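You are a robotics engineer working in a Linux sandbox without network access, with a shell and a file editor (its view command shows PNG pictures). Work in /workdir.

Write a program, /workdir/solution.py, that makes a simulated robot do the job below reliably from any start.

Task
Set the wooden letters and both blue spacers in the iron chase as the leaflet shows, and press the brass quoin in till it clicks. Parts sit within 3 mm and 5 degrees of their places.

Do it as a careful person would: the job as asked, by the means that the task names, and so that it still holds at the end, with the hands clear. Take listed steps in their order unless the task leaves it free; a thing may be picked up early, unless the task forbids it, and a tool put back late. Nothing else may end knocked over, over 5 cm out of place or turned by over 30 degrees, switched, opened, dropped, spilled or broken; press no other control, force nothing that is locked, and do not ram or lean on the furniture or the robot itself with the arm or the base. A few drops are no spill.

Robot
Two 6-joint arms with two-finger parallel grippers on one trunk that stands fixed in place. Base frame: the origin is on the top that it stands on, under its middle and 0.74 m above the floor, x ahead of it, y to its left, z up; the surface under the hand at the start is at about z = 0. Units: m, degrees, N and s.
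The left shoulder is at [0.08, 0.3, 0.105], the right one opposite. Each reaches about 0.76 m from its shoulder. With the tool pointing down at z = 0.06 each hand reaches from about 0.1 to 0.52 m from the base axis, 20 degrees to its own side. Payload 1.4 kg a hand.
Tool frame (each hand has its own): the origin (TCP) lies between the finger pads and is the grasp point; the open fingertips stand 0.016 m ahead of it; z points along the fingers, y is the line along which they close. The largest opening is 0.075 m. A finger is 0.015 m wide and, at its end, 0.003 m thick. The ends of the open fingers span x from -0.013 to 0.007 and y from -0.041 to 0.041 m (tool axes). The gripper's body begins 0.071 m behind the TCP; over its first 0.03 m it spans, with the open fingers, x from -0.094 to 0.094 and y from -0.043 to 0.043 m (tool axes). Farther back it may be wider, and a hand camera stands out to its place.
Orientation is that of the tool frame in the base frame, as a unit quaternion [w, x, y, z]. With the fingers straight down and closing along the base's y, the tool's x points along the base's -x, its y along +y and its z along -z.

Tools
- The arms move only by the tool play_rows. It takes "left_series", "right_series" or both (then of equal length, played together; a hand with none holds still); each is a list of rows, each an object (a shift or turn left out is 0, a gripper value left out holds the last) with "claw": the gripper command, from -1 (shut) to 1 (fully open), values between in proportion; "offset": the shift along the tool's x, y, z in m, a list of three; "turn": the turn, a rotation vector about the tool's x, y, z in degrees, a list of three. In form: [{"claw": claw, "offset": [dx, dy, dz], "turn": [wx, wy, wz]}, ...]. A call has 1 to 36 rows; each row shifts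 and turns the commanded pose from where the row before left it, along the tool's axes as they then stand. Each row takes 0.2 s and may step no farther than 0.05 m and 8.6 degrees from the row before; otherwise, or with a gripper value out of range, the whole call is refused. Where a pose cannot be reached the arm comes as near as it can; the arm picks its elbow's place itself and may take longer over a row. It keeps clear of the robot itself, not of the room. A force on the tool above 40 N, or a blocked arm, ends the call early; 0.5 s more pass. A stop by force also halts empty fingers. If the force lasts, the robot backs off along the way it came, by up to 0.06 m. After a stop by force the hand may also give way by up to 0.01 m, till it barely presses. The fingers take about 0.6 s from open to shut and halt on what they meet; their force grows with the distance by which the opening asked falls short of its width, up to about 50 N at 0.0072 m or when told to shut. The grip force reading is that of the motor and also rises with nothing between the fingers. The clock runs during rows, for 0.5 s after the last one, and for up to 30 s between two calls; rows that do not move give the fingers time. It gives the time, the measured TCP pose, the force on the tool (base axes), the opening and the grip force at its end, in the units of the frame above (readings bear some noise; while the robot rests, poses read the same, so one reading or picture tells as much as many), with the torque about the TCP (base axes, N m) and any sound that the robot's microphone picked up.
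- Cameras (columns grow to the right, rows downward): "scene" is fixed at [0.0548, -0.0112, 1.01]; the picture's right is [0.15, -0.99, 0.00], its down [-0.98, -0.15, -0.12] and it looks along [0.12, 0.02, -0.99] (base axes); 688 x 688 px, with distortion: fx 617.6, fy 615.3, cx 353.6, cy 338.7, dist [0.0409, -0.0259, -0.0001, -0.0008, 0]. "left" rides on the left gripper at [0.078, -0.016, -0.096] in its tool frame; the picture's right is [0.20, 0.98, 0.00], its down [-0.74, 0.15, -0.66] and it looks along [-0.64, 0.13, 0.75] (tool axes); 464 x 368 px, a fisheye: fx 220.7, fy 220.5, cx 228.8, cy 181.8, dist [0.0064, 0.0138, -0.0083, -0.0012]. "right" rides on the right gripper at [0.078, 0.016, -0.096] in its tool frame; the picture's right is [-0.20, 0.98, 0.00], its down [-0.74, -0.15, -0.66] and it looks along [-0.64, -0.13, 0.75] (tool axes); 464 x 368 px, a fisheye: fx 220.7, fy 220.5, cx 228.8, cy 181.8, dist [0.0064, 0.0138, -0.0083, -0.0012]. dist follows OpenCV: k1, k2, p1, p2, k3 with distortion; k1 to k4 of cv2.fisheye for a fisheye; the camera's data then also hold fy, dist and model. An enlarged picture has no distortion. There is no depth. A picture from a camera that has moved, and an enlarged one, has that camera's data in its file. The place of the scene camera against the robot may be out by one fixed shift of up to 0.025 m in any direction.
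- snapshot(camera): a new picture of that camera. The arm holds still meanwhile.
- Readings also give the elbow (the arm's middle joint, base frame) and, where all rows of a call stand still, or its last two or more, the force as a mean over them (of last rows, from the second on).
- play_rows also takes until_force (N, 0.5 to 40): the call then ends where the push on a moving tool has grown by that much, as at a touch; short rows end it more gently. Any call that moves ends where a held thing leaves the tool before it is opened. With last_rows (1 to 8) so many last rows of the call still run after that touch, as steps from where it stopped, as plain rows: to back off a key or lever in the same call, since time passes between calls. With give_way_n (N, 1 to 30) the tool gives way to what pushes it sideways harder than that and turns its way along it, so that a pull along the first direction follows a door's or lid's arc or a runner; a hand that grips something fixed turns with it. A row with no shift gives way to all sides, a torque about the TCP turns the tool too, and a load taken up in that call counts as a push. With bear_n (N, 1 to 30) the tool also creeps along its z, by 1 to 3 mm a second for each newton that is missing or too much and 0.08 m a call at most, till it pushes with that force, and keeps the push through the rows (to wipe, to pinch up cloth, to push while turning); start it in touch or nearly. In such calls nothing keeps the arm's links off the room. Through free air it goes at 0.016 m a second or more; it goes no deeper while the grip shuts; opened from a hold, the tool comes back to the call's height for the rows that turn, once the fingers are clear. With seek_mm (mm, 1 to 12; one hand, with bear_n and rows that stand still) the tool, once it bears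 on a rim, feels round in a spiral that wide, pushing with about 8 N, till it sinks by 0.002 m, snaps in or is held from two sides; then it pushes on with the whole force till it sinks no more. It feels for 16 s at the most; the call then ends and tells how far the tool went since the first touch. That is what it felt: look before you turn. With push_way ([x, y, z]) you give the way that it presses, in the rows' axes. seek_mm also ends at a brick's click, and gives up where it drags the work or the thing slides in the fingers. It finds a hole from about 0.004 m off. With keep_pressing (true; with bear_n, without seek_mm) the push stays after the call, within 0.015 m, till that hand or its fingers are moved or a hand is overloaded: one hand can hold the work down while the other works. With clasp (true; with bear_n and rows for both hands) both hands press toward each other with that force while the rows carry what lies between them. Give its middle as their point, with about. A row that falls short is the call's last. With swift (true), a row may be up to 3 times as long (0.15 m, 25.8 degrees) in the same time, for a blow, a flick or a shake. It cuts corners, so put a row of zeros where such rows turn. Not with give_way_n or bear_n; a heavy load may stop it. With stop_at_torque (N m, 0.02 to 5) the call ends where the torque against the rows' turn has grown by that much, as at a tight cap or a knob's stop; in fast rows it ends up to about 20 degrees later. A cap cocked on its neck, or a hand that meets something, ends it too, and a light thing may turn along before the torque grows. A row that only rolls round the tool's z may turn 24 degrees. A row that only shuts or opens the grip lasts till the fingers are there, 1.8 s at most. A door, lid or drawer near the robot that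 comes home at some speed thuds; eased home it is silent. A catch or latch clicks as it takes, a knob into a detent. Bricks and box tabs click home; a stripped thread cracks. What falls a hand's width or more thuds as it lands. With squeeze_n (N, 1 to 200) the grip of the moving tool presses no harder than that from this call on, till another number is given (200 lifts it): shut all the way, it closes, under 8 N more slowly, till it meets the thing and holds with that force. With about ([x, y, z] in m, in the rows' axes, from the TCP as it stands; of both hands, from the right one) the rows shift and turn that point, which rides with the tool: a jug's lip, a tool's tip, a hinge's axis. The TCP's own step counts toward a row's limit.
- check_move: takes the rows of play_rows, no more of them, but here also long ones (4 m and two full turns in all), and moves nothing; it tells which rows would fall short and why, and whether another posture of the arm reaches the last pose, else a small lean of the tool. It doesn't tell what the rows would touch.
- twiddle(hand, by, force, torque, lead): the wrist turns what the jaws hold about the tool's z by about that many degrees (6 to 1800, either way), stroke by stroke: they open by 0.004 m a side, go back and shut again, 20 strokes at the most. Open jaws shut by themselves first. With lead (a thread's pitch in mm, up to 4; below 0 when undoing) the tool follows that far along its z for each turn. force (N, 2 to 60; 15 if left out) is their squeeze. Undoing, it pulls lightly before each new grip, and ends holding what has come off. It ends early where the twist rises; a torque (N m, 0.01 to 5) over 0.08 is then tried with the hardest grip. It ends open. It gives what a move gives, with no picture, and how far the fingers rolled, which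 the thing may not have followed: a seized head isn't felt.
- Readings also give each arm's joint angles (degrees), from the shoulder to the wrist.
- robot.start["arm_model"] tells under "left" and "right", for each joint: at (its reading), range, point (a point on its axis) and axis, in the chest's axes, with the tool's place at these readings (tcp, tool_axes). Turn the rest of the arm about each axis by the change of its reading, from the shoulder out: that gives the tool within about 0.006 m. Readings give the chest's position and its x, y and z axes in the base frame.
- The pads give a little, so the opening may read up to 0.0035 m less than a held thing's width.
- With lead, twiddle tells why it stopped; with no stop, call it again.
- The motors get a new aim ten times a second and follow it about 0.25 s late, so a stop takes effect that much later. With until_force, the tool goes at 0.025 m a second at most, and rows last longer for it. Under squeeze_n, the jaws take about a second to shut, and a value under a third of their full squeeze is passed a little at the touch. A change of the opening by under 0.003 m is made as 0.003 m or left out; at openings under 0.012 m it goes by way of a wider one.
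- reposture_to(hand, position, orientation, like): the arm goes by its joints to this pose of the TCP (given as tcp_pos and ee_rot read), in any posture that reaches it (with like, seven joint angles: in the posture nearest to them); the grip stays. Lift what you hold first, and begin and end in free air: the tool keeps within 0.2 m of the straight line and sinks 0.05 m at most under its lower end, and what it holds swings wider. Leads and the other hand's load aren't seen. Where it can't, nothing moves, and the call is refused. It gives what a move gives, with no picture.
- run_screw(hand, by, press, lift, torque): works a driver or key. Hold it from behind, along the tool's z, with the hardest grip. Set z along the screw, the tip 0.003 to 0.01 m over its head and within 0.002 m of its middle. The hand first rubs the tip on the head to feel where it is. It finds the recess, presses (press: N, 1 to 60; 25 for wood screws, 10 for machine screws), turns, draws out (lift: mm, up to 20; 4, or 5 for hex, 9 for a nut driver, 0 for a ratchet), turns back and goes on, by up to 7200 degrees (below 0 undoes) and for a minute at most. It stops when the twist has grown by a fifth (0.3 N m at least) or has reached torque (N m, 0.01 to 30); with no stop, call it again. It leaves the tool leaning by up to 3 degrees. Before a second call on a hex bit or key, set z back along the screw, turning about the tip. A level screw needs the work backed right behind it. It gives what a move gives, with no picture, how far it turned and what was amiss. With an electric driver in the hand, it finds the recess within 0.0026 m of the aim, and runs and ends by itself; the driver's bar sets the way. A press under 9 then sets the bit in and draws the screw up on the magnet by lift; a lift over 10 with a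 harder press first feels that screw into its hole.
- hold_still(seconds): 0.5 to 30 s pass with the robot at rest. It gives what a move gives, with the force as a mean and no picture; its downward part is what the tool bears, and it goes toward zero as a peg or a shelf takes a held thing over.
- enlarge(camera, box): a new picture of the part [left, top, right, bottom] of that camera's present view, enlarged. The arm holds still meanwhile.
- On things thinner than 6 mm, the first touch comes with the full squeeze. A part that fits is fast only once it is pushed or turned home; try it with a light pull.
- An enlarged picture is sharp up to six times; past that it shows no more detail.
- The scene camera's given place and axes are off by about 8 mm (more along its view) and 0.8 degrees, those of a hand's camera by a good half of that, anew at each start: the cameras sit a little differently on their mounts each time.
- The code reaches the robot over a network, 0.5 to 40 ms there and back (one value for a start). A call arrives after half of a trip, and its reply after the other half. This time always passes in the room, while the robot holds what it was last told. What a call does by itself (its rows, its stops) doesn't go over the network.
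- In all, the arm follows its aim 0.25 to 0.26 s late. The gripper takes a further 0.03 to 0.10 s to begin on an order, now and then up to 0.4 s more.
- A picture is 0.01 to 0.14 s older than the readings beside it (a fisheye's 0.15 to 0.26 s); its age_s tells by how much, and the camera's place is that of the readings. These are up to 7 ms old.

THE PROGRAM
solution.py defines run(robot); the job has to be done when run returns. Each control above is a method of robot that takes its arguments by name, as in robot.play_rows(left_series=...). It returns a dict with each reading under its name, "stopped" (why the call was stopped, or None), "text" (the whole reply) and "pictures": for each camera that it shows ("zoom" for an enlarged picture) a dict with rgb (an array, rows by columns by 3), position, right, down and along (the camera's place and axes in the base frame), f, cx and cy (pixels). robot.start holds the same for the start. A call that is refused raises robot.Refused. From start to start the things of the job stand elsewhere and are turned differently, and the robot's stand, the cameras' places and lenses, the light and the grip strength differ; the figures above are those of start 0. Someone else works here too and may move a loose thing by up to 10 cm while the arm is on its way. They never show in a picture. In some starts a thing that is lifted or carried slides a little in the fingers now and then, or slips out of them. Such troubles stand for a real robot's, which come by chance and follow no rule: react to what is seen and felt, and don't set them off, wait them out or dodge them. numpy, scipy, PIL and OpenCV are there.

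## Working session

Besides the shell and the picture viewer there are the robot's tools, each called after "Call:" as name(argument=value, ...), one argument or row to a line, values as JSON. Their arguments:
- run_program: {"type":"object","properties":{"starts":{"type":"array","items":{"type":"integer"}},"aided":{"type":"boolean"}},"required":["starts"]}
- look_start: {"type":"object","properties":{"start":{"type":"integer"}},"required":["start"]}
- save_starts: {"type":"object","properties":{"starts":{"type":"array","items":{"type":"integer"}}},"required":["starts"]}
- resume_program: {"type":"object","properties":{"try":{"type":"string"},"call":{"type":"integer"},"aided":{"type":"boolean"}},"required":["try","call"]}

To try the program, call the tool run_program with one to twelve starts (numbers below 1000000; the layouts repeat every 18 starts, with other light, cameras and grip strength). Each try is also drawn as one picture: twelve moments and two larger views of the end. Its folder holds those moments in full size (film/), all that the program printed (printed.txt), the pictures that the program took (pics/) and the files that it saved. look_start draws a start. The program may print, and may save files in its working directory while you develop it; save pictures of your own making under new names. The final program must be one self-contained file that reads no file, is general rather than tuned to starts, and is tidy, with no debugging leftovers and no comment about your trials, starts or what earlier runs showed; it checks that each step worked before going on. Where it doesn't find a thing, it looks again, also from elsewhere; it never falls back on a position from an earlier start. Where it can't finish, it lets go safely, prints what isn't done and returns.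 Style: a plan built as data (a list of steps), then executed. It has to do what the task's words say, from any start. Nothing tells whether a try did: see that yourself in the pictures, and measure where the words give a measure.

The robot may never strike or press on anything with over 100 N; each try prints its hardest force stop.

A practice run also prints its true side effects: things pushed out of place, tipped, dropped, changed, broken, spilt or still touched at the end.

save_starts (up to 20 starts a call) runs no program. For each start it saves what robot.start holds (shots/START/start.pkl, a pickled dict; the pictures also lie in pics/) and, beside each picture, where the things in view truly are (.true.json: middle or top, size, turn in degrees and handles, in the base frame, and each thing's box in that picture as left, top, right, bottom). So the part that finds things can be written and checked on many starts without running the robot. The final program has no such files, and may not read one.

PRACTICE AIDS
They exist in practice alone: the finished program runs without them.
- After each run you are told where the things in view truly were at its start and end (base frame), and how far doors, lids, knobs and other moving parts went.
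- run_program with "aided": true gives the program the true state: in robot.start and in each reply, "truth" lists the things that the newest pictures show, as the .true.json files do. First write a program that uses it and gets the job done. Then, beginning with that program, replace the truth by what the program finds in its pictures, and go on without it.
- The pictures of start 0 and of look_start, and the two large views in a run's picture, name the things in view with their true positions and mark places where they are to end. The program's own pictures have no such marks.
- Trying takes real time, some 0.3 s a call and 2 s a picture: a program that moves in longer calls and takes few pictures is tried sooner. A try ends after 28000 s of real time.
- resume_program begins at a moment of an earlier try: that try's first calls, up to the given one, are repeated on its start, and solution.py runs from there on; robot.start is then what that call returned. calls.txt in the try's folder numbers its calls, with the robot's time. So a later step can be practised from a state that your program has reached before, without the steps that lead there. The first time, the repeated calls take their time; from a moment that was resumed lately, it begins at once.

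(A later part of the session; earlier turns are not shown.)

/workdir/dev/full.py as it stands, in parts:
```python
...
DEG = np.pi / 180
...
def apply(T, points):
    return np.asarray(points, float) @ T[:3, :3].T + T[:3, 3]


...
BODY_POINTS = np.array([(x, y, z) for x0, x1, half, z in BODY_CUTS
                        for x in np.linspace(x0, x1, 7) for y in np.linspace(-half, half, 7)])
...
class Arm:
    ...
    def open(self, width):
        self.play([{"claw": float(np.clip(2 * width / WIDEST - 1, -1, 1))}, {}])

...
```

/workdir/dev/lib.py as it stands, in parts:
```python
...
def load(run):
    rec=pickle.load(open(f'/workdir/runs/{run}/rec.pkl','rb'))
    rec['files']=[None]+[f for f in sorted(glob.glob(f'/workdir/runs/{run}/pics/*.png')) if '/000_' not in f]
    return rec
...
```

```bash
cd /workdir; cat src/g_job.py dev/z_debug.py
```

```text
# ------------------------------------------------------------------ the job

CRUISE = 0.073          # on the way, the TCP is this high at least
CLEAR = 0.045           # and so is every bit of the hand and its load
SLOW = 0.012            # metres a row, near things
HOVER = RIM - FLOOR + 3 * MM
HARDEST_PRESS = 34      # newtons
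ASIDE = READY + [20 * DEG, 0, 0, 0, 0, 0]
HIDING_PLACES = [(x, side * y) for x, y in [(0.22, 0.42), (0.38, 0.4), (0.4, 0.15), (0.15, 0.12)] for side in (-1, 1)]


def squared(part):
    """A part in the tool frame, as the shut fingers centre it and turn it flat to their pads."""
    axis = max(part.pose[:3, :3].T, key=lambda axis: abs(axis[1]))
    turn = Rotation.align_vectors([(0, np.sign(axis[1]), 0)], [axis])[0].as_rotvec()
    middle = part.corners.mean(0)
    return Part(part.kind, pose(middle * (1, 0, 1), turn) @ pose(-middle) @ part.pose)


def backed_off(tool, by):
    """The pose lifted along the planes of the finger pads."""
    return pose((UP - tool[:3, 1] * tool[2, 1]) * by) @ tool


def aloft(arm, tool):
    """The pose raised so that it passes over everything on the table."""
    return raised(tool, max(CRUISE - tool[2, 3], CLEAR - apply(tool, arm.outline)[:, 2].min(), 0))


class Compositor:
    def __init__(self, robot):
        self.robot = robot
        self.arms = [Arm(robot, side) for side in ("left", "right")]
        self.bench = Bench(robot)
        self.planner = Planner(self.bench, self.arms)
        self.locked = False

    # getting about

    def rise(self, arm):
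        if arm.aim is None:
            arm.take_aim()
        above = aloft(arm, arm.tool)
        if above[2, 3] > arm.tool[2, 3] + 5 * MM:
            arm.go(above, 0.02)

    def head_for(self, arm, q):
        """Goes up, and on to where the way to the joints q is straight and free."""
        self.rise(arm)
        if arm.parked:
            arm.glide(ASIDE)
        for stop in self.planner.route(arm, q) if self.bench.surveyed else []:
            arm.glide(stop)

    def travel(self, arm, goal):
        """Goes to above the goal, once the other arm is out of the way."""
        self.park(self.arms[arm is self.arms[0]])
        above = aloft(arm, goal)
        self.head_for(arm, arm.solve(above)[0])
        arm.go(above)

    def park(self, arm):
        if not arm.parked:
            folded = np.r_[min(arm.links[0], ASIDE[0]), READY[1:]]
            self.head_for(arm, folded)
            arm.glide(folded)
            arm.glide(PARKED)

    def settle(self, arm, goal, measure, slack):
        """Brings the hand to a goal that is measured anew after each move. The slack is along the tool's axes."""
        for _ in range(4):
            arm.go(goal(), SLOW)
            measure()
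            miss = np.max(np.abs(gap(np.eye(4), inv(goal()) @ arm.tool)) / slack)
            if miss < 1:
                break
        if miss > 2.5:
            raise Trouble(f"the {arm.side} hand did not get to its place")

    # looking

    def see(self, arm, part):
        """Measures the hand and a part that stands on the bench against each other."""
        things = self.bench.things
        seen = fit_part(part, ON_TABLE, arm.look(things).behind(t for t in things if t is not part))
        if seen.match < 0.3:
            self.bench.loose.remove(part)
            self.bench.doubted.append(part.centre)
            raise Trouble(f"the {part.kind} is not where it was")
        part.pose = seen.pose

    def see_held(self, arm):
        """Measures where the hand is, and whether the part has slid in its fingers. Gives the part's pose.
        Distance from the camera is seen poorly, so only a slide that shows in the picture is believed."""
        view, held = arm.look(self.bench.things).view, arm.held
        if arm.opening < 5 * MM:
            raise Trouble(f"the {held.kind} has slipped out of the fingers")
        fingers = [solid_moved(solid, np.eye(4), 0.5 * MM) for solid in gripper_shape(arm.opening).solids]
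        shot = Shot(view, arm.mount, fingers).behind(Part(t.kind, inv(arm.tool) @ t.pose) for t in self.bench.things)
        seen = fit_part(held, [0, 0, 4 * MM, 0, 0, 0], shot)
        if seen.match < 0.5 or norm(seen.centre - held.centre) > 5 * MM:
            free = [fit_part(held, np.array([MM, 0, 1.5 * MM, 0, 2 * DEG, 0]) * k, shot) for k in (2, 6)]
            seen = max(seen, *free, key=lambda part: part.match)
        if seen.match < 0.35:
            raise Trouble(f"the {held.kind} has shifted in the fingers")
        if norm(shot.pixels(seen.corners) - shot.pixels(held.corners), axis=1).mean() > 2.8:
            arm.held = seen
        return arm.tool @ arm.held.pose

    def look_at(self, place, yaw):
        """A picture of a place from a hand that stands a little off it; none if no hand can get there."""
        way = self.planner.best_pose([flat(*place[:2], yaw, 0.085) @ pose((-0.04, 0, 0)) @ DOWN], WIDEST)
        if not way:
            return []
        arm, tool = way
        arm.open(WIDEST)
        self.travel(arm, tool)
        return [arm.look(self.bench.things)]

    def search(self):
        """Looks for lacking parts where the scene camera can't see, and at odd patches from all sides."""
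        bench = self.bench
        for place in HIDING_PLACES:
            if not bench.odd and any(map(bench.lacks, ROW)):
                for shot in self.look_at(place, np.sign(place[1]) * 45 * DEG):
                    bench.scan(TopView(shot), lambda _: shot)
        for shot, guesses in bench.odd:
            best = max(guesses, key=rating)
            if bench.lacks(best.kind):
                x, y, _ = min(best.pose[:3, :3].T, key=lambda axis: abs(axis[2]))
                shots = [shot.behind(bench.things) for yaw in np.arctan2(y, x) + YAWS[::3]
                         for shot in self.look_at(best.centre, yaw)]
                bench.examine(guesses, [shot, *shots])

    # handling parts

    def take(self, move):
        arm, part, grip = move.arm, move.part, move.grip
        arm.open(grip.opening)
        self.travel(arm, part.pose @ grip.tool)
        self.see(arm, part)
        spare = (grip.opening - grip.width) / 2
        for height, slack in (16 * MM, [3 * MM, spare / 2, 5 * MM]), (0, [2 * MM, spare / 2, 1.7 * MM]):
            self.settle(arm, lambda: backed_off(part.pose @ grip.tool, height), partial(self.see, arm, part),
                        np.r_[slack, [3 * DEG] * 3])
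        arm.open(0)
        self.bench.loose.remove(part)
        if not -4.5 * MM < arm.opening - grip.width < 2 * MM:
            arm.open(grip.opening)
            self.bench.doubted.append(part.centre)
            raise Trouble(f"the fingers did not close on the {part.kind}")
        arm.held = squared(Part(part.kind, inv(arm.tool) @ part.pose))
        self.rise(arm)
        self.see_held(arm)

    def carry(self, arm, goal, slack):
        """Brings the held part to a pose in free air."""
        self.settle(arm, lambda: goal @ inv(arm.held.pose), partial(self.see_held, arm), slack)

    def lower(self, arm, goal):
        """Brings the held part towards a pose where it may touch things. Gives the pose it has come to."""
        arm.go(goal @ inv(arm.held.pose), SLOW / 2, touching=True)
        return self.see_held(arm)

    def shove(self, arm, goal):
        """Pushes the held part along the chase, and the row before it, till it stands at the goal."""
        way = -self.bench.chase.pose[:3, 0]
        at = self.lower(arm, pose(way * 1.5 * MM) @ goal)
        for _ in range(4):
            if self.bench.along(at) < self.bench.along(goal) + 0.7 * MM:
                break
            arm.push(way * 2.5 * MM)
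            at = self.see_held(arm)

    def release(self, arm, opening):
        arm.go(arm.tool, touching=True)
        arm.held = None
        arm.open(opening)
        self.rise(arm)

    def put_down(self, arm, goal, opening):
        self.travel(arm, goal @ inv(arm.held.pose))
        self.see_held(arm)
        self.carry(arm, raised(goal, 6 * MM), np.r_[[6 * MM] * 3, [4 * DEG] * 3])
        if self.lower(arm, raised(goal, -MM))[2, 3] > goal[2, 3] + 6 * MM:
            raise Trouble(f"the {arm.held.kind} did not get down to the table")
        self.release(arm, opening)

    def set_in(self, arm, seat, opening):
        """Lowers the held part into the chase and packs it against the row. A part that
        has no room to spare packs the row first, and goes down along its neighbour."""
        bench, kind = self.bench, arm.held.kind
        axis, across = bench.chase.pose[:3, :2].T
        packed = pose(axis * (PLACES[len(bench.row)] - bench.along(seat))) @ seat
        tight = bench.along(seat) + WIDTHS[kind] / 2 > WELL_HALF[0] - 3 * MM
        self.travel(arm, seat @ inv(arm.held.pose))
        self.see_held(arm)
        self.carry(arm, raised(seat, HOVER + 14 * MM), np.r_[2.5 * MM, 3 * MM, 5 * MM, [4 * DEG] * 3])
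        for offset in np.array([0, 0, 1.2, -1.2, 2.4, -2.4]) * MM:
            aside = pose(across * offset)
            self.carry(arm, aside @ raised(seat, HOVER), np.r_[2.5 * MM, 0.8 * MM, 2 * MM, [1.5 * DEG] * 3])
            if tight:
                self.shove(arm, aside @ raised(packed, HOVER))
            if self.lower(arm, aside @ (pose(-axis * MM) @ packed if tight else seat))[2, 3] < RIM - 3 * MM:
                break
        else:
            raise Trouble(f"the {kind} did not go into the chase")
        if not tight:
            self.shove(arm, raised(packed, 0.7 * MM))
        x = bench.along(arm.tool @ arm.held.pose)
        self.release(arm, opening)
        bench.row.append(Part(kind, pose(axis * (x - bench.along(seat))) @ seat))

    def let_go(self, arm):
        """Puts what the hand still holds down on the table, by feel."""
        arm.open(0)
        if arm.opening > 5 * MM:
            tool = self.planner.refuge(arm)
            self.planner.failed.append((arm, tool))
            self.travel(arm, tool)
            arm.go(tool, SLOW, touching=True)
            self.release(arm, arm.opening + 12 * MM)
        arm.held = None

    # the steps of the plan

    def calibrate(self):
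        """Each camera is fitted to its fingers, against another background if need be."""
        for arm in self.arms:
            for swing in 0, -20, -40, -70:
                if not arm.calibrated:
                    if swing:
                        arm.glide(READY + [swing * DEG, 0, 0, 0, 0, 0])
                    arm.calibrate()

    def find_hand(self, arm):
        """Learns where the hand truly is, from three looks at the chase and the parts."""
        side, (x, y) = np.sign(arm.points[0, 1]), self.bench.chase.pose[:2, 3]
        arm.forget()
        for dx, dy, yaw in (-0.02, 0.05, -70), (-0.07, 0.02, 0), (0.04, 0.1, -110):
            self.travel(arm, flat(x + dx, np.clip(side * y + dy, 0, 0.2) * side, side * yaw * DEG, 0.1) @ DOWN)
            arm.look(self.bench.things)

    def fill(self):
        """Brings the next part of the row one move nearer to its place."""
        bench, kind = self.bench, ROW[len(self.bench.row)]
        if bench.odd or all(part.kind != kind for part in bench.loose):
            known = len(bench.parts)
            self.search()
            if len(bench.parts) > known:
                return
        if all(part.kind != kind for part in bench.loose):
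            raise Trouble(f"the {kind} was not found")
        move = self.planner.next_move()
        tool = move.part.pose @ move.grip.tool
        try:
            self.take(move)
            tool = move.goal @ move.grip.tool
            (self.set_in if move.into_chase else self.put_down)(move.arm, move.goal, move.grip.opening)
        except Trouble:
            self.planner.failed.append((move.arm, tool))
            raise

    def lock(self):
        """Presses on the quoin with the shut fingertips, ever harder, till it clicks."""
        quoin, tip = self.bench.row[-1], pose(-TIP_CORNERS.mean(0))
        over = apply(quoin.pose, (0, 0, BODY + 8 * MM))
        way = self.planner.best_pose([pose(over, (0, 0, yaw)) @ DOWN @ tip for yaw in YAWS], 0, quoin)
        if not way:
            raise Trouble("no hand can reach the quoin")
        arm, tool = way
        self.planner.failed.append(way)
        arm.open(0)
        self.travel(arm, tool)
        arm.look(self.bench.things)
        for height in 6 * MM, -3 * MM:
            self.settle(arm, lambda: raised(tool, height), partial(arm.look, self.bench.things),
                        np.r_[1.2 * MM, 1.2 * MM, 2 * MM, [2 * DEG] * 3])
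        reply = arm.go(raised(tool, -10 * MM), SLOW / 2, touching=True)
        for _ in range(20):
            self.locked = any(sound in reply.get("heard", "") for sound in ("snap", "click"))
            if self.locked or norm(reply[arm.side + "_contact_force"]) > HARDEST_PRESS:
                break
            reply = arm.push(-3 * MM * UP)
        arm.go(tool, SLOW, touching=True)
        if not self.locked:
            raise Trouble("the quoin did not click")

    def stand_back(self):
        """Sets down what is still held, takes the hands away and looks the bench over."""
        for arm in self.arms:
            if arm.held:
                self.let_go(arm)
        for arm in self.arms:
            self.park(arm)
        if self.bench.chase:
            self.bench.survey()

    def give_up(self):
        """Lowers what is still held straight down till it touches, and leaves it there."""
        for arm in self.arms:
            if arm.held:
                rows = [{"offset": (arm.read[2, :3] * -0.005).tolist()}] * 30
                arm.note(self.robot.play_rows(**{arm.side + "_series": rows}, until_force=12))
                arm.open(arm.opening + 12 * MM)
                arm.take_aim()


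@dataclass
class Step:
    name: str
    act: callable
    done: callable
    tries: int


def make_plan(job):
    bench = job.bench
    return [Step("fit the hand cameras", job.calibrate, lambda: all(arm.calibrated for arm in job.arms), 2),
            Step("find the chase", bench.find_chase, lambda: bench.chase, 3),
            *(Step(f"find the {arm.side} hand", partial(job.find_hand, arm), lambda arm=arm: arm.trust >= 2, 6)
              for arm in job.arms),
            *(Step(f"set the {kind} in place {place}", job.fill, lambda place=place: len(bench.row) >= place, 16)
              for place, kind in enumerate(ROW, 1)),
            Step("press the quoin in", job.lock, lambda: job.locked, 3)]


def run(robot):
    """Always works on the first step that is not done, and looks the bench over after each."""
    def attempt(name, act):
        try:
            act()
        except (Trouble, robot.Refused) as trouble:
            print(f"{name}: {trouble}")
            return False
        return True

    job = Compositor(robot)
    plan = make_plan(job)
    while (to_do := [step for step in plan if not step.done()]) and to_do[0].tries and not job.locked:
        to_do[0].tries -= 1
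        attempt(to_do[0].name, to_do[0].act)
        if not any(attempt("stand back", job.stand_back) for _ in range(3)):
            attempt("let go", job.give_up)
            break
    left = [step.name for step in plan if not step.done()]
    print("Not done: " + ", ".join(left) if left else "Done.")


# ---- development hooks
import time, pickle, traceback
np.set_printoptions(precision=2,suppress=True,linewidth=200)
U6=np.r_[[1000]*3,[1/DEG]*3];DBG=dict(n=0,pic=0,t=0,last=None,truth=None,job=None,shift=np.zeros(3))
REC=dict(glides=[],looks=[],zooms=[],held=[],calls=[])
Part.middle=property(lambda s:s.corners.mean(0))
_fit=fit
def fit(*a):
    r=DBG['fit']=_fit(*a);return r
def _kind(name): return 'spacer' if 'spacer' in name else 'quoin' if 'quoin' in name else name[7].upper() if 'letter' in name else None
def say(*a): print(f"[{DBG['n']:3d} {DBG['t']:5.1f} p{DBG['pic']}]",*a,file=LOG,flush=True)
LOG=open("dbg.txt","w")
class Spy:
    def __init__(s,r): s._r=r;s.start=r.start;s.Refused=r.Refused
    def __getattr__(s,name):
        def call(**k):
            try:r=getattr(s._r,name)(**k)
            except s.Refused as e:
                say('REFUSED',name,e);raise
            DBG['n']+=1;DBG['t']=r.get('time_s',DBG['t']);DBG['last']=r
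            if name in('snapshot','enlarge'):
                DBG['pic']+=1
                if 'truth' in r:DBG['truth']=r['truth']
            else:REC['calls'].append((DBG['n'],name,{a:b for a,b in r.items() if a not in('pictures','text','truth')}))
            odd=[l for l in r['text'].split('\n') if not l.startswith(('time_s','left_','right_','chest','left joints','right joints'))]
            if name not in('snapshot','enlarge') and (odd or r['stopped']):say('NOTE',name,r['stopped'],odd,)
            return r
        return call
def wrapm(cls,name,after=None,before=None):
    old=getattr(cls,name)
    def new(s,*a,**k):
        b=before(s,*a,**k) if before else None
        r=old(s,*a,**k)
        if after:after(s,r,b,*a,**k)
        return r
    setattr(cls,name,new)
def _truths():
    t=DBG['truth'];t=t['things'] if isinstance(t,dict) else t
    return [x for x in t or [] if _kind(x['name'])]
def _true(p):
    c=[x for x in _truths() if _kind(x['name'])==p.kind]
    if not c:return ''
    x=min(c,key=lambda x:norm(p.middle-DBG['shift']-x['centre']))
    return f"TRUE err {(p.middle-DBG['shift']-x['centre'])*1000} yaw {wrap(2*(yaw_of(p.pose)-x['yaw']*DEG))/2/DEG:.1f} tilt {x['tilt']}"
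def _meta(v):return {k:x for k,x in v.picture.items() if k!='rgb'}
def _pl(ps):return [(p.kind,p.pose.copy()) for p in ps]
def _loc(s,r,b,things,*a,**k):
    view=r.view;r=DBG['fit'].match
    say('  locate',s.side[0],round(r,2),gap(b[0],s.tool)*U6)
    REC['looks'].append(dict(n=DBG['n'],pic=DBG['pic'],meta=_meta(view),side=s.side,mount=s.mount,tool=s.tool,tool0=b[0],errors0=b[1],cov0=b[2],links=s.links,opening=s.opening,held=s.held and _pl([s.held])[0],things=_pl(things),truth=_truths(),match=r,shift=DBG['shift']))
wrapm(Arm,'look',_loc,lambda s,*a,**k:(s.tool,s.errors,s.cov))
wrapm(Arm,'glide',lambda s,r,b,q,*a,**k:REC['glides'].append(dict(n=DBG['n'],side=s.side,q=q,links0=b[0],motors0=b[1],aim0=b[2],aim=s.aim,motors=s.motors,F=r[s.side+'_contact_force'],M=r[s.side+'_moment'],pace=a,read=s.read)),lambda s,*a,**k:(s.links,s.motors,s.aim))
wrapm(Arm,'go',lambda s,r,b,g,*a,**k:say('  go',s.side[0],g[:3,3]*1000,'miss',gap(g,s.tool)*U6,'F',r[s.side+'_contact_force']))
wrapm(Arm,'open',lambda s,r,b,w:say('  open',round(w*1000,1),s.opening*1000,DBG['last'][s.side+'_grip_force']))
def _held(s,r,b,arm,*a,**k):
    r=arm.tool@arm.held.pose;T=inv(s.bench.chase.pose)@r;say('  held',arm.held.kind,round(arm.held.match,2),'slid',gap(b,arm.held.pose)*U6,'in chase',T[:3,3]*1000,rotvec(T@flat(0,0,-np.pi*round(yaw_of(T)/np.pi)))/DEG,_true(Part(arm.held.kind,r)))
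wrapm(Compositor,'see_held',_held,lambda s,arm,*a,**k:arm.held.pose)
wrapm(Compositor,'see',lambda s,r,b,arm,p,*a,**k:say('  see',p.kind,gap(b,p.pose)*U6),lambda s,arm,p,*a,**k:p.pose)
def _move(s,m,b):
    i=len(s.bench.row);say('PLAN',i,m.part.kind,'direct' if m.into_chase else 'stopover',m.arm.side,'cost',round(m.cost,2),round(m.grip.cost,2),'w',round(m.grip.width*1000),'from',m.part.pose[:3,3]*1000,round(yaw_of(m.part.pose)/DEG),'to',m.goal[:3,3]*1000,round(yaw_of(m.goal)/DEG),'up',m.part.pose[2,:3].round(1),m.goal[2,:3].round(1),'t',round(time.time()-b,1))
wrapm(Planner,'next_move',_move,lambda s:time.time())
wrapm(Planner,'route',lambda s,r,b,*a:r and say('  via',len(r)))
wrapm(Arm,'push',lambda s,r,b,d:say('  push',s.side[0],d*1000,'F',r[s.side+'_contact_force']))
wrapm(Bench,'zoom',lambda s,r,b,*a:REC['zooms'].append(dict(n=DBG['n'],pic=DBG['pic'],meta=_meta(r.view),camera=r.camera,things=_pl(s.things) if s.chase else [],truth=_truths())))
wrapm(Bench,'overview',lambda s,r,b,*a:(DBG.update(all=_truths()),REC['zooms'].append(dict(n=DBG['n'],pic=DBG['pic'],meta=_meta(s.top.shot.view),camera=s.top.shot.camera,things=_pl(s.things) if s.chase else [],truth=_truths(),overview=True))))
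def _survey(s,r,b,*a,**k):
    say('SURVEY loose',[(p.kind,round(float(p.match),2)) for p in s.loose],'odd',[[(g.kind,round(float(rating(g)),2)) for g in o[1]] for o in s.odd]);say('  row',[(p.kind,round(float(p.match),2),*((inv(s.chase.pose)@p.pose)[:2,3]*1000-[-108.9+1000*(sum(WIDTHS[k] for k in ROW[:i])+WIDTHS[p.kind]/2),0]).round(1).tolist()) for i,p in enumerate(s.row)])
    T=DBG.get('all')
    if T and not DBG['shift'].any():
        d=[p.middle-x['centre'] for p in s.loose for x in T if _kind(x['name'])==p.kind and norm(p.middle-x['centre'])<0.05 and norm(p.middle-s.chase.pose[:3,3])<0.2]
        DBG['shift']=np.r_[np.median(d,0)[:2],0];say('shift',DBG['shift']*1000,'chase',s.chase.pose[:3,3]*1000,yaw_of(s.chase.pose)/DEG)
    if T:
        odd=[(x['name'],x['centre'],x['yaw'],x['tilt']) for x in T if x['tilt'] or not any(p.kind==_kind(x['name']) and norm(p.middle-DBG['shift']-x['centre'])<0.008 for p in s.things[1:])]
        if odd:say('  UNSEEN',odd)
wrapm(Bench,'survey',_survey)
def _exam(s,r,b,guesses,shots):
    say('EXAMINE',len(shots),[(p.kind,round(float(p.match),2),round(float(p.paint),2),p.pose[2,:3].round(2).tolist(),_true(p)) for p in s.parts if p not in b])
    REC.setdefault('exams',[]).append(dict(n=DBG['n'],guesses=_pl(guesses),shots=[(x.view.picture,x.camera,x.solids) for x in shots],truth=_truths(),shift=DBG['shift'],chase=s.chase.pose))
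wrapm(Bench,'examine',_exam,lambda s,*a:s.parts)
#INJECT
_Trouble_init=Trouble.__init__
def _ti(s,*a): _Trouble_init(s,*a);say('TROUBLE',*a)
Trouble.__init__=_ti
_run=run
def run(robot):
    t=time.time()
    try:_run(Spy(robot))
    except Exception:print(traceback.format_exc());say(traceback.format_exc())
    import resource;say('END',round(time.time()-t),round(time.process_time()),'MB',resource.getrusage(0).ru_maxrss>>10)
    pickle.dump(REC,open('rec.pkl','wb'))
```

```bash
cd /workdir; ls runs/023_start12 runs/023_start12/film; awk '/^\[(25[0-9]|26[0-9]|27[0-9]|28[0-9]|29[0-9]|30[0-9]|31[0-5]) /' runs/023_start12/dbg.txt | cut -c1-260
```

```text
runs/023_start12:
calls.txt
dbg.txt
film
film.png
pics
printed.txt
rec.pkl
solution.py

runs/023_start12/film:
00_0s.png
01_40s.png
02_111s.png
03_164s.png
04_248s.png
05_445s.png
06_513s.png
07_646s.png
08_734s.png
09_877s.png
10_1067s.png
11_1106s.png
[251 356.9 p118] SURVEY loose [('A', 0.97), ('F', 0.88), ('spacer', 0.86), ('quoin', 0.92), ('R', 0.9)] odd []
[251 356.9 p118]   row [('spacer', 0.84, 0.3, -0.0), ('E', 0.95, 0.3, -0.0), ('L', 0.65, 0.2, -0.0), ('I', 0.72, 0.1, 0.0), ('G', 0.81, 0.2, -0.0)]
[251 356.9 p118] PLAN 5 A direct left cost 0.0 0.0 w 36 from [282.96 344.25   0.  ] -30 to [233.65  73.37   6.  ] -90 up [0. 0. 1.] [0. 0. 1.] t 0.0
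[252 358.1 p118]   open 48.0 48.0 0.1
[254 365.0 p118]   go l [280.36 345.74  73.  ] miss [-3.71  0.71 -3.09  0.46  0.6   0.42] F [1.7, -0.1, 0.8]
[255 365.0 p119]   locate l 0.79 [ 0.49 -0.7  -0.35 -0.12 -0.09  0.09]
[255 365.0 p119]   see A [0.03 0.11 0.   0.   0.   0.02]
[256 367.4 p119]   go l [280.39 345.86  43.5 ] miss [-2.87  0.44 -0.09 -0.11  0.03  0.08] F [-0.2, -1.0, 2.2]
[257 367.4 p120]   locate l 0.77 [ 0.   -0.28 -0.   -0.01 -0.01 -0.01]
[257 367.4 p120]   see A [-0.02  0.06  0.    0.    0.    0.19]
[258 369.6 p120]   go l [280.36 345.91  27.5 ] miss [-3.14  0.17 -0.92 -0.12  0.13 -0.07] F [0.0, -0.4, 1.5]
[259 369.6 p121]   locate l 0.83 [-0.29 -0.   -0.11  0.01  0.03  0.05]
[259 369.6 p121]   see A [0.01 0.02 0.   0.   0.   0.32]
[260 371.2 p121]   go l [280.36 345.92  27.5 ] miss [-2.85  0.34 -2.29 -0.07 -0.17  0.16] F [2.9, 0.0, 0.9]
[261 371.2 p122]   locate l 0.82 [-0.37  0.01 -0.29 -0.    0.07  0.04]
[261 371.2 p122]   see A [ 0.06  0.08  0.    0.    0.   -0.06]
[262 372.9 p122]   go l [280.42 346.    27.5 ] miss [-1.65  0.18 -1.14 -0.09 -1.11  0.19] F [2.7, 0.2, 0.9]
[263 372.9 p123]   locate l 0.84 [ 0.03  0.14 -0.12  0.08 -0.02 -0.05]
[263 372.9 p123]   see A [-0.02  0.01  0.    0.    0.   -0.1 ]
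[264 374.6 p123]   open 0 35.0 57.0
[265 376.5 p123] NOTE play_rows stopped in row 8 (left hand): the held thing left the tool; the commanded pose is now the measured one ['stopped in row 8 (left hand): the held thing left the tool; the commanded pose is now the measured one']
[265 376.5 p123] TROUBLE the left arm stopped: stopped in row 8 (left hand): the held thing left the tool; the commanded pose is now the measured one
[266 377.4 p123]   open 0 0.0 39.2
[273 384.4 p127] SURVEY loose [('F', 0.88), ('spacer', 0.86), ('quoin', 0.92), ('R', 0.9)] odd [[('A', -0.1), ('A', 0.23), ('A', 0.44)]]
[273 384.4 p127]   row [('spacer', 0.84, 0.3, -0.0), ('E', 0.95, 0.3, -0.0), ('L', 0.64, 0.2, -0.0), ('I', 0.7, 0.1, 0.0), ('G', 0.81, 0.2, -0.0)]
[273 384.4 p127]   UNSEEN [('letter a block', [0.22, 0.372, 0.012], 137.0, 180)]
[274 386.6 p127]   open 75.0 75.0 0.1
[276 396.4 p127]   go l [251.13 347.05  85.  ] miss [ 0.45  0.98  1.07  0.38  0.05 -0.32] F [1.5, 0.9, 1.7]
[277 396.4 p128]   locate l 0.94 [-0.12 -0.95 -0.76 -0.1   0.01  0.08]
[278 397.4 p128]   open 75.0 75.0 0.1
[278 397.4 p128]   via 1
[280 406.4 p128]   go l [192.01 400.95  85.  ] miss [-1.59  0.05 -0.06  0.35  0.11  0.44] F [0.9, 0.8, 0.8]
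[281 406.4 p129]   locate l 0.82 [ 0.14  0.86  0.1   0.22 -0.02  0.09]
[282 407.4 p129]   open 75.0 75.0 0.0
[282 407.4 p129]   via 1
[284 414.1 p129]   go l [194.62 344.44  85.  ] miss [ 0.11 -0.44 -0.06  0.12  0.21  0.29] F [1.5, 2.2, 1.8]
[285 414.1 p130]   locate l 0.95 [-0.18  0.49  0.09  0.08  0.05  0.22]
[285 414.1 p130] EXAMINE 4 [('A', 0.72, 0.0, [0.02, 0.0, -1.0], 'TRUE err [ 0.03  0.31 -1.36] yaw -18.0 tilt 180')]
[289 421.8 p132] SURVEY loose [('F', 0.88), ('spacer', 0.86), ('quoin', 0.92), ('R', 0.9), ('A', 0.72)] odd []
[289 421.8 p132]   row [('spacer', 0.87, 0.3, 0.0), ('E', 0.95, 0.3, -0.0), ('L', 0.63, 0.2, -0.0), ('I', 0.69, 0.1, -0.0), ('G', 0.82, 0.2, -0.0)]
[289 421.8 p132]   UNSEEN [('letter a block', [0.22, 0.372, 0.012], 137.0, 180)]
[289 421.8 p132] PLAN 5 A stopover left cost 26.54 8.71 w 36 from [226.43 379.49  22.04] 119 to [142.   58.   14.7] 90 up [ 0.  0. -1.] [1. 0. 0.] t 14.8
[290 437.4 p132]   open 48.0 48.0 0.1
[292 444.9 p132]   go l [231.69 374.77  73.  ] miss [ 1.27 -0.71 -1.59 -0.43 -1.12  0.22] F [0.3, -1.1, 1.7]
[293 444.9 p133]   locate l 0.6 [ 2.15 -1.88 -1.81 -0.26 -0.47  0.09]
[293 444.9 p133]   see A [-0.06  0.13  0.   -0.   -0.   -0.77]
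[294 447.3 p133]   go l [231.6  374.87  44.31] miss [-1.64 -0.42  6.09 -0.45  0.78  0.33] F [1.7, -0.8, 7.1]
[295 447.3 p134]   locate l 0.7 [ 0.71 -0.21 -0.39 -0.01 -0.14 -0.02]
[295 447.3 p134]   see A [-0.07  0.05  0.    0.   -0.   -0.  ]
[296 449.5 p134]   go l [231.53 374.92  44.31] miss [-0.66 -0.4   5.28 -0.32  1.1   0.24] F [0.0, -0.3, 8.2]
[297 449.5 p135]   locate l 0.71 [-0.22  0.06  0.18 -0.    0.09 -0.03]
[297 449.5 p135]   see A [ 0.02 -0.03  0.   -0.    0.   -0.01]
[298 451.7 p135]   go l [231.55 374.89  44.31] miss [-1.51  0.05  6.1  -0.26  1.62  0.33] F [0.7, -1.0, 8.9]
[299 451.7 p136]   locate l 0.7 [ 0.31 -0.22 -0.12 -0.03 -0.04 -0.05]
[299 451.7 p136]   see A [-0.1   0.06  0.    0.   -0.    0.16]
[300 453.9 p136]   go l [231.46 374.96  44.31] miss [-1.64 -0.28  6.58 -0.06  2.09  0.31] F [-0.6, -1.1, 9.6]
[301 453.9 p137]   locate l 0.71 [ 0.01  0.01 -0.02 -0.01 -0.    0.02]
[301 453.9 p137]   see A [ 0.   -0.01  0.   -0.   -0.    0.03]
[302 456.1 p137]   go l [231.43 374.92  28.31] miss [-2.27  0.82 20.23 -0.51  2.78 -0.52] F [3.5, 0.8, 17.7]
[303 456.1 p138]   locate l 0.69 [ 1.06  0.04 -0.29  0.04 -0.24 -0.11]
[303 456.1 p138]   see A [-0.47 -0.28  0.   -0.   -0.    0.4 ]
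[304 458.4 p138]   go l [230.99 374.68  28.31] miss [-2.82  0.92 20.51 -0.02  2.62 -0.48] F [5.0, -1.5, 21.7]
[305 458.4 p139]   locate l 0.86 [-0.13  0.11  0.01 -0.01  0.04 -0.03]
[305 458.4 p139]   see A [-0.02 -0.04  0.   -0.   -0.   -0.28]
[306 460.9 p139]   go l [230.95 374.61  28.31] miss [-4.47  0.64 20.95  0.16  3.1  -0.32] F [6.2, 0.9, 22.2]
[307 460.9 p140]   locate l 0.83 [ 0.12  0.31  0.02  0.04 -0.04 -0.02]
[307 460.9 p140]   see A [-0.06 -0.19  0.    0.   -0.   -0.38]
[308 463.2 p140]   go l [230.86 374.39  28.31] miss [-6.05  1.33 21.77  0.55  3.49 -0.13] F [7.7, -0.1, 23.9]
[309 463.2 p141]   locate l 0.85 [ 0.4  -0.04 -0.23 -0.01 -0.1  -0.04]
[309 463.2 p141]   see A [-0.15  0.01  0.    0.    0.    0.31]
[309 463.2 p141] TROUBLE the left hand did not get to its place
[310 465.9 p141]   go l [225.21 375.68  73.  ] miss [-0.65  0.29 -1.78  0.09  0.41 -0.08] F [0.2, 0.6, -1.7]
[315 473.1 p144] SURVEY loose [('spacer', 0.86), ('quoin', 0.92), ('R', 0.9), ('A', 0.72), ('F', 0.89)] odd []
[315 473.1 p144]   row [('spacer', 0.84, 0.3, -0.0), ('E', 0.94, 0.3, 0.0), ('L', 0.66, 0.2, -0.0), ('I', 0.72, 0.0, 0.0), ('G', 0.81, 0.2, 0.0)]
[315 473.1 p144]   UNSEEN [('letter a block', [0.22, 0.372, 0.012], 137.0, 180)]
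[315 473.1 p144] PLAN 5 A stopover left cost 28.1 8.71 w 36 from [225.52 379.2   22.04] 118 to [142.   58.   14.7] 90 up [ 0.  0. -1.] [1. 0. 0.] t 12.9
```

```bash
cd /workdir; cat dev/lib.py; ls runs/023_start12/pics | sed -n 120,145p; cat runs/023_start12/printed.txt
```

```text
import glob,pickle,time,sys
for f in sorted(glob.glob('/workdir/src/[a-y]_*.py')): exec(compile(open(f).read(),f,'exec'))
Part.middle=property(lambda s:s.corners.mean(0))
np.set_printoptions(precision=2,suppress=True,linewidth=170)
def draw(view,edges,T,match=None,scale=2,im=None):
    if im is None: im=cv2.resize(view.rgb,None,fx=scale,fy=scale,interpolation=cv2.INTER_CUBIC)
    if len(edges)==0: return im
    uv=(view.project(apply(T,edges.at))+0.5)*scale-0.5
    for i,p in enumerate(uv):
        col=(0,255,255) if match is None else (0,255,0) if match[i]>0.5 else (255,0,255)
        if np.abs(p).max()<1e4: cv2.circle(im,(int(p[0]*8),int(p[1]*8)),8,col,-1,cv2.LINE_AA,3)
    return im
def sheet(ims,cols,name='pics/a.png',size=None):
    if size: ims=[cv2.resize(i,size,interpolation=cv2.INTER_AREA) for i in ims]
    ims=list(ims)+[ims[0]*0]*(-len(ims)%cols)
    cv2.imwrite(name,np.vstack([np.hstack(ims[i:i+cols]) for i in range(0,len(ims),cols)])[...,::-1])
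def kind_of(name): return 'spacer' if 'spacer' in name else 'quoin' if 'quoin' in name else name[7].upper() if 'letter' in name else None
def rpose(r,h):
    q=r[h+'_ee_rot']; return pose(r[h+'_tcp_pos'],Rotation.from_quat([*q[1:],q[0]]).as_matrix())
def plot(x,y,title='',xr=None,yr=None,c=None,size=(250,200),hl=()):
    im=np.full((size[1],size[0],3),255,np.uint8);x=np.asarray(x);y=np.asarray(y)
    xr=xr or (x.min(),x.max());yr=yr or (y.min(),y.max())
    P=lambda a,b:(int((a-xr[0])/(xr[1]-xr[0]+1e-9)*(size[0]-1)),int((yr[1]-b)/(yr[1]-yr[0]+1e-9)*(size[1]-1)))
    cv2.line(im,P(0,yr[0]),P(0,yr[1]),(180,)*3);cv2.line(im,P(xr[0],0),P(xr[1],0),(180,)*3)
    for h in hl:cv2.line(im,P(xr[0],h),P(xr[1],h),(255,170,170))
    for i,(a,b) in enumerate(zip(x,y)):
        t=0 if c is None else (c[i]-min(c))/(np.ptp(c)+1e-9);cv2.circle(im,P(a,b),2,(int(255*t),60,int(255*(1-t))),-1)
    cv2.putText(im,title,(3,12),0,0.4,(0,0,0));cv2.rectangle(im,(0,0),size,(0,0,0));return im
def load(run):
    rec=pickle.load(open(f'/workdir/runs/{run}/rec.pkl','rb'))
    rec['files']=[None]+[f for f in sorted(glob.glob(f'/workdir/runs/{run}/pics/*.png')) if '/000_' not in f]
    return rec
def view_of(rec,e): return View(dict(e['meta'],rgb=cv2.imread(rec['files'][e['pic']])[...,::-1]))
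def overlay(rec,pic,scale=3,crop=True):
    e=[l for l in rec['looks'] if l['pic']==pic][0];v=view_of(rec,e);cam=e['tool']@e['mount']
    sh=sum((Part(*t).shape for t in e['things']),NOTHING)+gripper_shape(e['opening']).moved(e['tool'])
    if e['held']:sh+=Part(e['held'][0],e['tool']@e['held'][1]).shape
    im=draw(v,sh.edges[Shot(v,cam).shows(sh)],inv(cam),scale=scale)
    im=im[70*scale:250*scale,130*scale:330*scale].copy() if crop else im
    cv2.putText(im,str(pic),(5,20),0,0.7,(255,255,0),2);return im
122_left.png
130_scene.json
130_scene.png
131_zoom.json
131_zoom.png
132_zoom.json
132_zoom.png
137_left.json
137_left.png
139_left.json
139_left.png
141_left.json
141_left.png
144_left.json
144_left.png
147_left.json
147_left.png
149_left.json
149_left.png
151_left.json
151_left.png
153_left.json
153_left.png
155_left.json
155_left.png
158_left.json
set the A in place 6: the left arm stopped: stopped in row 8 (left hand): the held thing left the tool; the commanded pose is now the measured one
set the A in place 6: the left hand did not get to its place
set the A in place 6: the left hand did not get to its place
set the A in place 6: the left hand did not get to its place
set the A in place 6: the left hand did not get to its place
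set the A in place 6: the left hand did not get to its place
set the A in place 6: the left hand did not get to its place
set the A in place 6: the left hand did not get to its place
set the A in place 6: the left arm stopped: out of reach
Done.
```

View /workdir/runs/023_start12/film/05_445s.png

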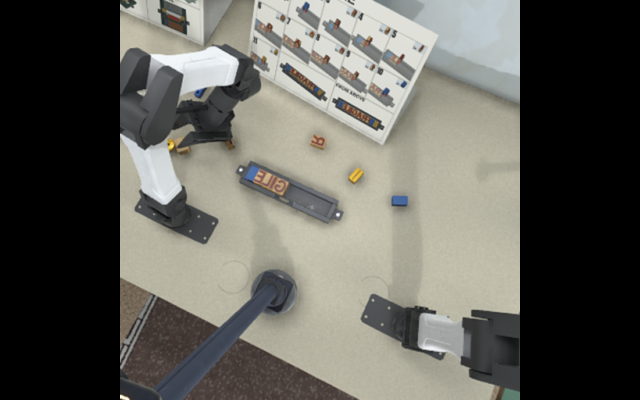

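```bash
cd /workdir; cat > dev/t31.py <<'E'
exec(open('dev/lib.py').read())
rec=load('023_start12')
ims=[cv2.imread(rec['files'][i])[...,::-1] for i in (124,)]
sc=ims[0]
a=cv2.resize(sc[150:518,0:464],(928,736),interpolation=cv2.INTER_CUBIC)
h=[cv2.imread(rec['files'][i])[...,::-1] for i in (133,136,138,141)]
b=np.vstack([np.hstack(h[:2]),np.hstack(h[2:])])
cv2.imwrite('pics/a.png',np.hstack([a,b])[...,::-1])
print(rec['files'][124])
E
python3 dev/t31.py
```

```text
/workdir/runs/023_start12/pics/304_scene.png
```

View /workdir/pics/a.png

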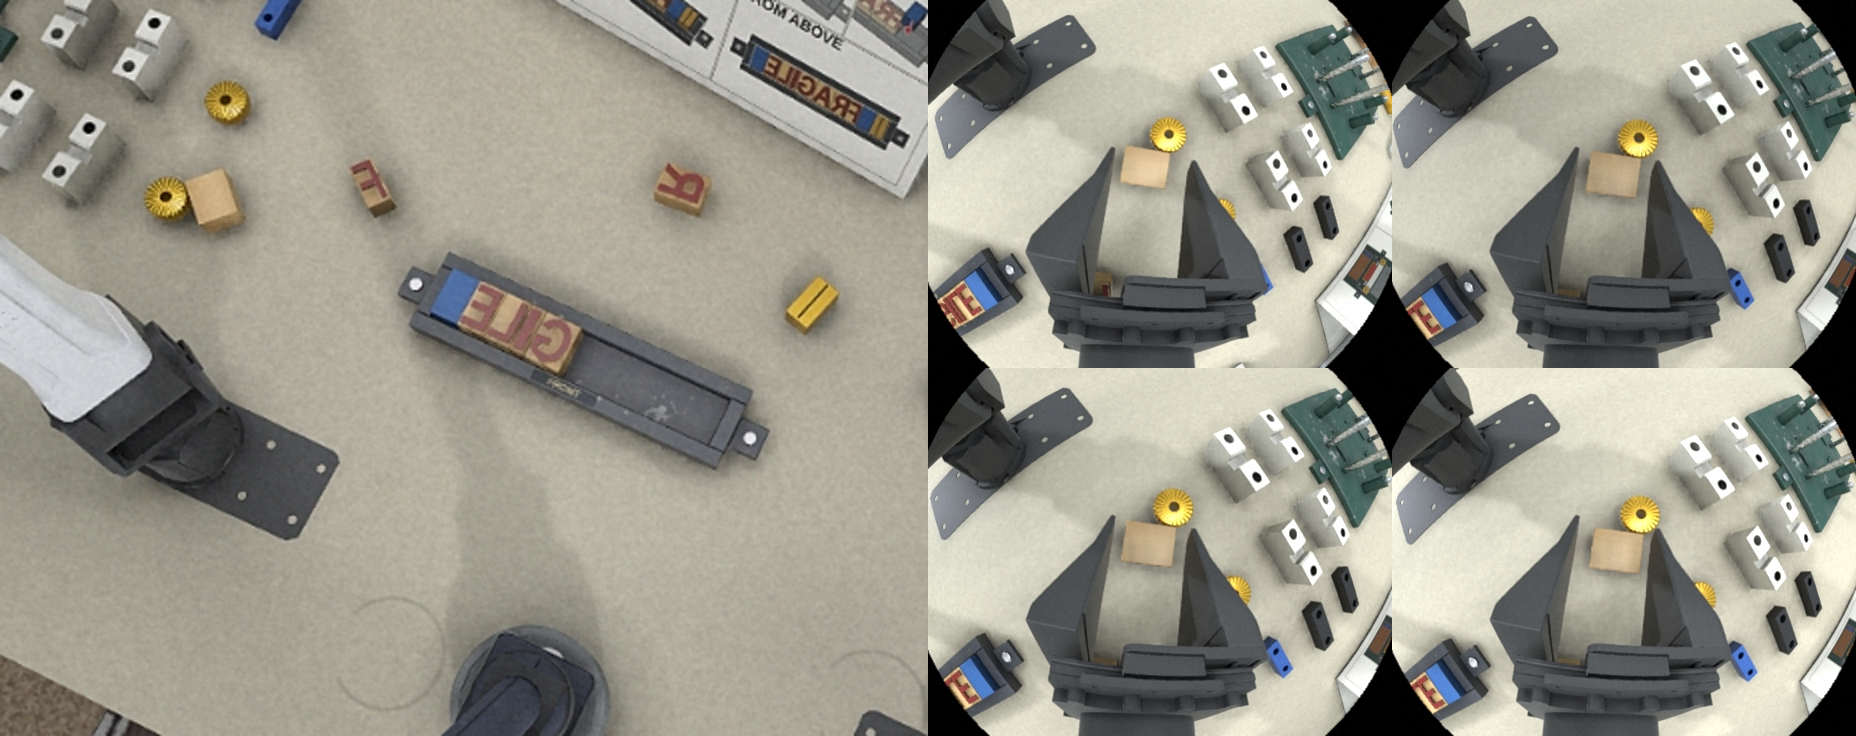

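```bash
cd /workdir; cat > dev/t32.py <<'E'
exec(open('dev/lib.py').read())
rec=load('023_start12')
st=pickle.load(open('shots/12/start.pkl','rb'))
print(np.array(st['arm_model']['left']['range']))
for n,name,r in rec['calls']:
    if 292<=n<=310 or 318<=n<=328: print(n,name,r['left_joint angles'],r['left_contact_force'],r['left_moment'],r['left_elbow'])
for g in rec['glides']:
    if 292<=g['n']<=310: print(g['n'],'aim',g['aim']/DEG,'aim-motors',(g['aim']-g['motors'])/DEG)
for l in rec['looks']:
    if l['pic'] in(136,141):
        T=l['tool'];print(T);print('errors',l['errors0'][9:15]/DEG)
        P=apply(T,BODY_POINTS);i=np.argsort(P[:,2])[:14];print(P[i]*1000)
        print([(k,(p[:3,3]*1000).round()) for k,p in l['things']])
E
python3 dev/t32.py
```

```text
[[-148.  173.]
 [ -88.  118.]
 [   0.    0.]
 [   2.  175.]
 [ -88.   88.]
 [   2.  178.]
 [-118.  118.]]
292 play_rows [6.3, 14.1, 0.0, 122.3, 74.9, 112.3, -27.9] [0.3, -1.1, 1.7] [-0.04, -0.08, 0.08] [0.1439, 0.2911, 0.3609]
294 play_rows [6.4, 17.4, 0.0, 125.0, 70.8, 112.7, -28.6] [1.7, -0.8, 7.1] [-0.51, -0.29, 0.18] [0.1579, 0.289, 0.3568]
296 play_rows [6.4, 17.9, 0.0, 124.8, 71.0, 112.8, -28.5] [0.0, -0.3, 8.2] [-0.85, -0.52, 0.15] [0.16, 0.2888, 0.3558]
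298 play_rows [6.2, 18.1, 0.0, 124.7, 71.3, 112.8, -28.5] [0.7, -1.0, 8.9] [-0.86, -0.52, 0.08] [0.162, 0.2891, 0.3561]
300 play_rows [6.2, 18.5, 0.0, 124.5, 71.7, 112.8, -28.2] [-0.6, -1.1, 9.6] [-0.87, -0.58, 0.04] [0.163, 0.2891, 0.355]
302 play_rows [6.2, 18.8, 0.0, 125.0, 71.0, 112.9, -29.4] [3.5, 0.8, 17.7] [-1.71, -1.03, 0.45] [0.164, 0.289, 0.3549]
304 play_rows [6.5, 18.8, 0.0, 125.2, 71.3, 112.8, -28.5] [5.0, -1.5, 21.7] [-2.04, -1.28, 0.35] [0.165, 0.2879, 0.355]
306 play_rows [6.9, 18.9, 0.0, 125.4, 71.5, 112.9, -28.3] [6.2, 0.9, 22.2] [-2.04, -1.29, 0.54] [0.165, 0.2871, 0.3551]
308 play_rows [7.1, 18.8, 0.0, 125.7, 71.7, 113.1, -28.1] [7.7, -0.1, 23.9] [-2.19, -1.39, 0.56] [0.1641, 0.2871, 0.355]
310 play_rows [6.9, 15.9, 0.0, 123.8, 76.7, 113.2, -28.3] [0.2, 0.6, -1.7] [0.04, -0.06, 0.01] [0.152, 0.2889, 0.3591]
318 play_rows [6.3, 15.0, 0.0, 123.2, 75.4, 112.9, -27.8] [0.0, -1.8, 0.2] [-0.02, -0.03, 0.04] [0.1481, 0.2902, 0.36]
320 play_rows [6.9, 17.1, 0.0, 126.0, 71.1, 112.8, -28.5] [0.7, 0.6, 6.9] [-0.55, -0.31, 0.17] [0.157, 0.2881, 0.357]
322 play_rows [7.2, 17.3, 0.0, 125.9, 71.1, 113.1, -28.5] [-1.2, 2.5, 7.0] [-0.67, -0.45, 0.14] [0.1581, 0.288, 0.357]
324 play_rows [7.3, 17.6, 0.0, 125.7, 71.4, 113.2, -28.4] [0.0, 1.0, 9.6] [-0.75, -0.48, 0.13] [0.1592, 0.2871, 0.357]
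326 play_rows [6.5, 17.4, 0.0, 125.7, 71.6, 112.9, -28.6] [-0.2, -0.4, 5.7] [-0.5, -0.28, -0.02] [0.1581, 0.289, 0.3569]
328 play_rows [6.6, 15.2, 0.0, 124.1, 76.1, 112.9, -28.6] [0.3, 0.2, -2.2] [0.0, -0.05, 0.0] [0.149, 0.2899, 0.3602]
292 aim [  6.06  15.2  122.58  76.1  113.13 -28.22] aim-motors [-0.24  1.1   0.28  1.2   0.83 -0.32]
294 aim [  6.3   18.83 125.83  68.87 113.71 -28.79] aim-motors [-0.1   1.43  0.83 -1.93  1.01 -0.19]
296 aim [  6.4   20.05 125.    69.11 113.96 -27.52] aim-motors [ 0.    2.15  0.2  -1.89  1.16  0.98]
298 aim [  5.77  20.36 124.8   68.68 112.8  -27.01] aim-motors [-0.43  2.26  0.1  -2.62  0.    1.49]
300 aim [  5.56  20.7  124.7   68.81 112.8  -26.57] aim-motors [-0.64  2.2   0.2  -2.89  0.    1.63]
302 aim [  6.2   21.98 127.45  64.23 112.8  -28.87] aim-motors [ 0.    3.18  2.45 -6.77 -0.1   0.53]
304 aim [  6.2   22.28 128.1   64.44 112.9  -26.43] aim-motors [-0.3   3.48  2.9  -6.86  0.1   2.07]
306 aim [  7.42  22.16 128.53  64.3  112.8  -26.65] aim-motors [ 0.52  3.26  3.13 -7.2  -0.1   1.65]
308 aim [  7.69  22.05 128.85  64.21 112.9  -26.77] aim-motors [ 0.59  3.25  3.15 -7.49 -0.2   1.33]
310 aim [  7.1   15.09 122.69  77.85 113.1  -28.1 ] aim-motors [ 0.2  -0.81 -1.11  1.15 -0.1   0.2 ]
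[[-0.51  0.68 -0.53  0.23]
 [ 0.49  0.74  0.46  0.37]
 [ 0.71 -0.03 -0.71  0.05]
 [ 0.    0.    0.    1.  ]]
errors [-0.04  0.29 -0.08  6.14  0.8   0.52]
[[349.85 332.34  32.92]
 [338.58 320.06  33.35]
 [327.32 307.79  33.77]
 [316.05 295.51  34.19]
 [304.78 283.24  34.61]
 [293.52 270.96  35.04]
 [282.25 258.69  35.46]
 [341.01 340.87  45.16]
 [329.75 328.59  45.58]
 [318.48 316.32  46.  ]
 [307.22 304.04  46.43]
 [295.95 291.77  46.85]
 [284.68 279.49  47.27]
 [273.42 267.21  47.69]]
[('chase', array([234.,  87.,   0.])), ('spacer', array([234., 184.,   6.])), ('E', array([234., 163.,   6.])), ('L', array([234., 142.,   6.])), ('I', array([234., 126.,   6.])), ('G', array([234., 107.,   6.])), ('F', array([285., 283.,   0.])), ('spacer', array([ 328., -166.,    0.])), ('quoin', array([341., -45.,   0.])), ('R', array([382.,  77.,   0.])), ('A', array([226., 380.,  22.]))]
[[-0.48  0.68 -0.55  0.23]
 [ 0.49  0.73  0.48  0.38]
 [ 0.73 -0.04 -0.68  0.05]
 [ 0.    0.    0.    1.  ]]
errors [-0.04  0.3  -0.12  6.17  0.8   0.52]
[[343.7  332.47  28.13]
 [332.33 320.29  28.74]
 [320.97 308.11  29.34]
 [309.61 295.93  29.95]
 [298.24 283.76  30.56]
 [286.88 271.58  31.16]
 [275.52 259.4   31.77]
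 [335.34 340.9   40.76]
 [323.97 328.72  41.36]
 [312.61 316.54  41.97]
 [301.24 304.37  42.58]
 [289.88 292.19  43.18]
 [278.52 280.01  43.79]
 [267.15 267.84  44.4 ]]
[('chase', array([234.,  87.,   0.])), ('spacer', array([234., 184.,   6.])), ('E', array([234., 163.,   6.])), ('L', array([234., 142.,   6.])), ('I', array([234., 126.,   6.])), ('G', array([234., 107.,   6.])), ('F', array([285., 283.,   0.])), ('spacer', array([ 328., -166.,    0.])), ('quoin', array([341., -45.,   0.])), ('R', array([382.,  77.,   0.])), ('A', array([226., 379.,  22.]))]
```

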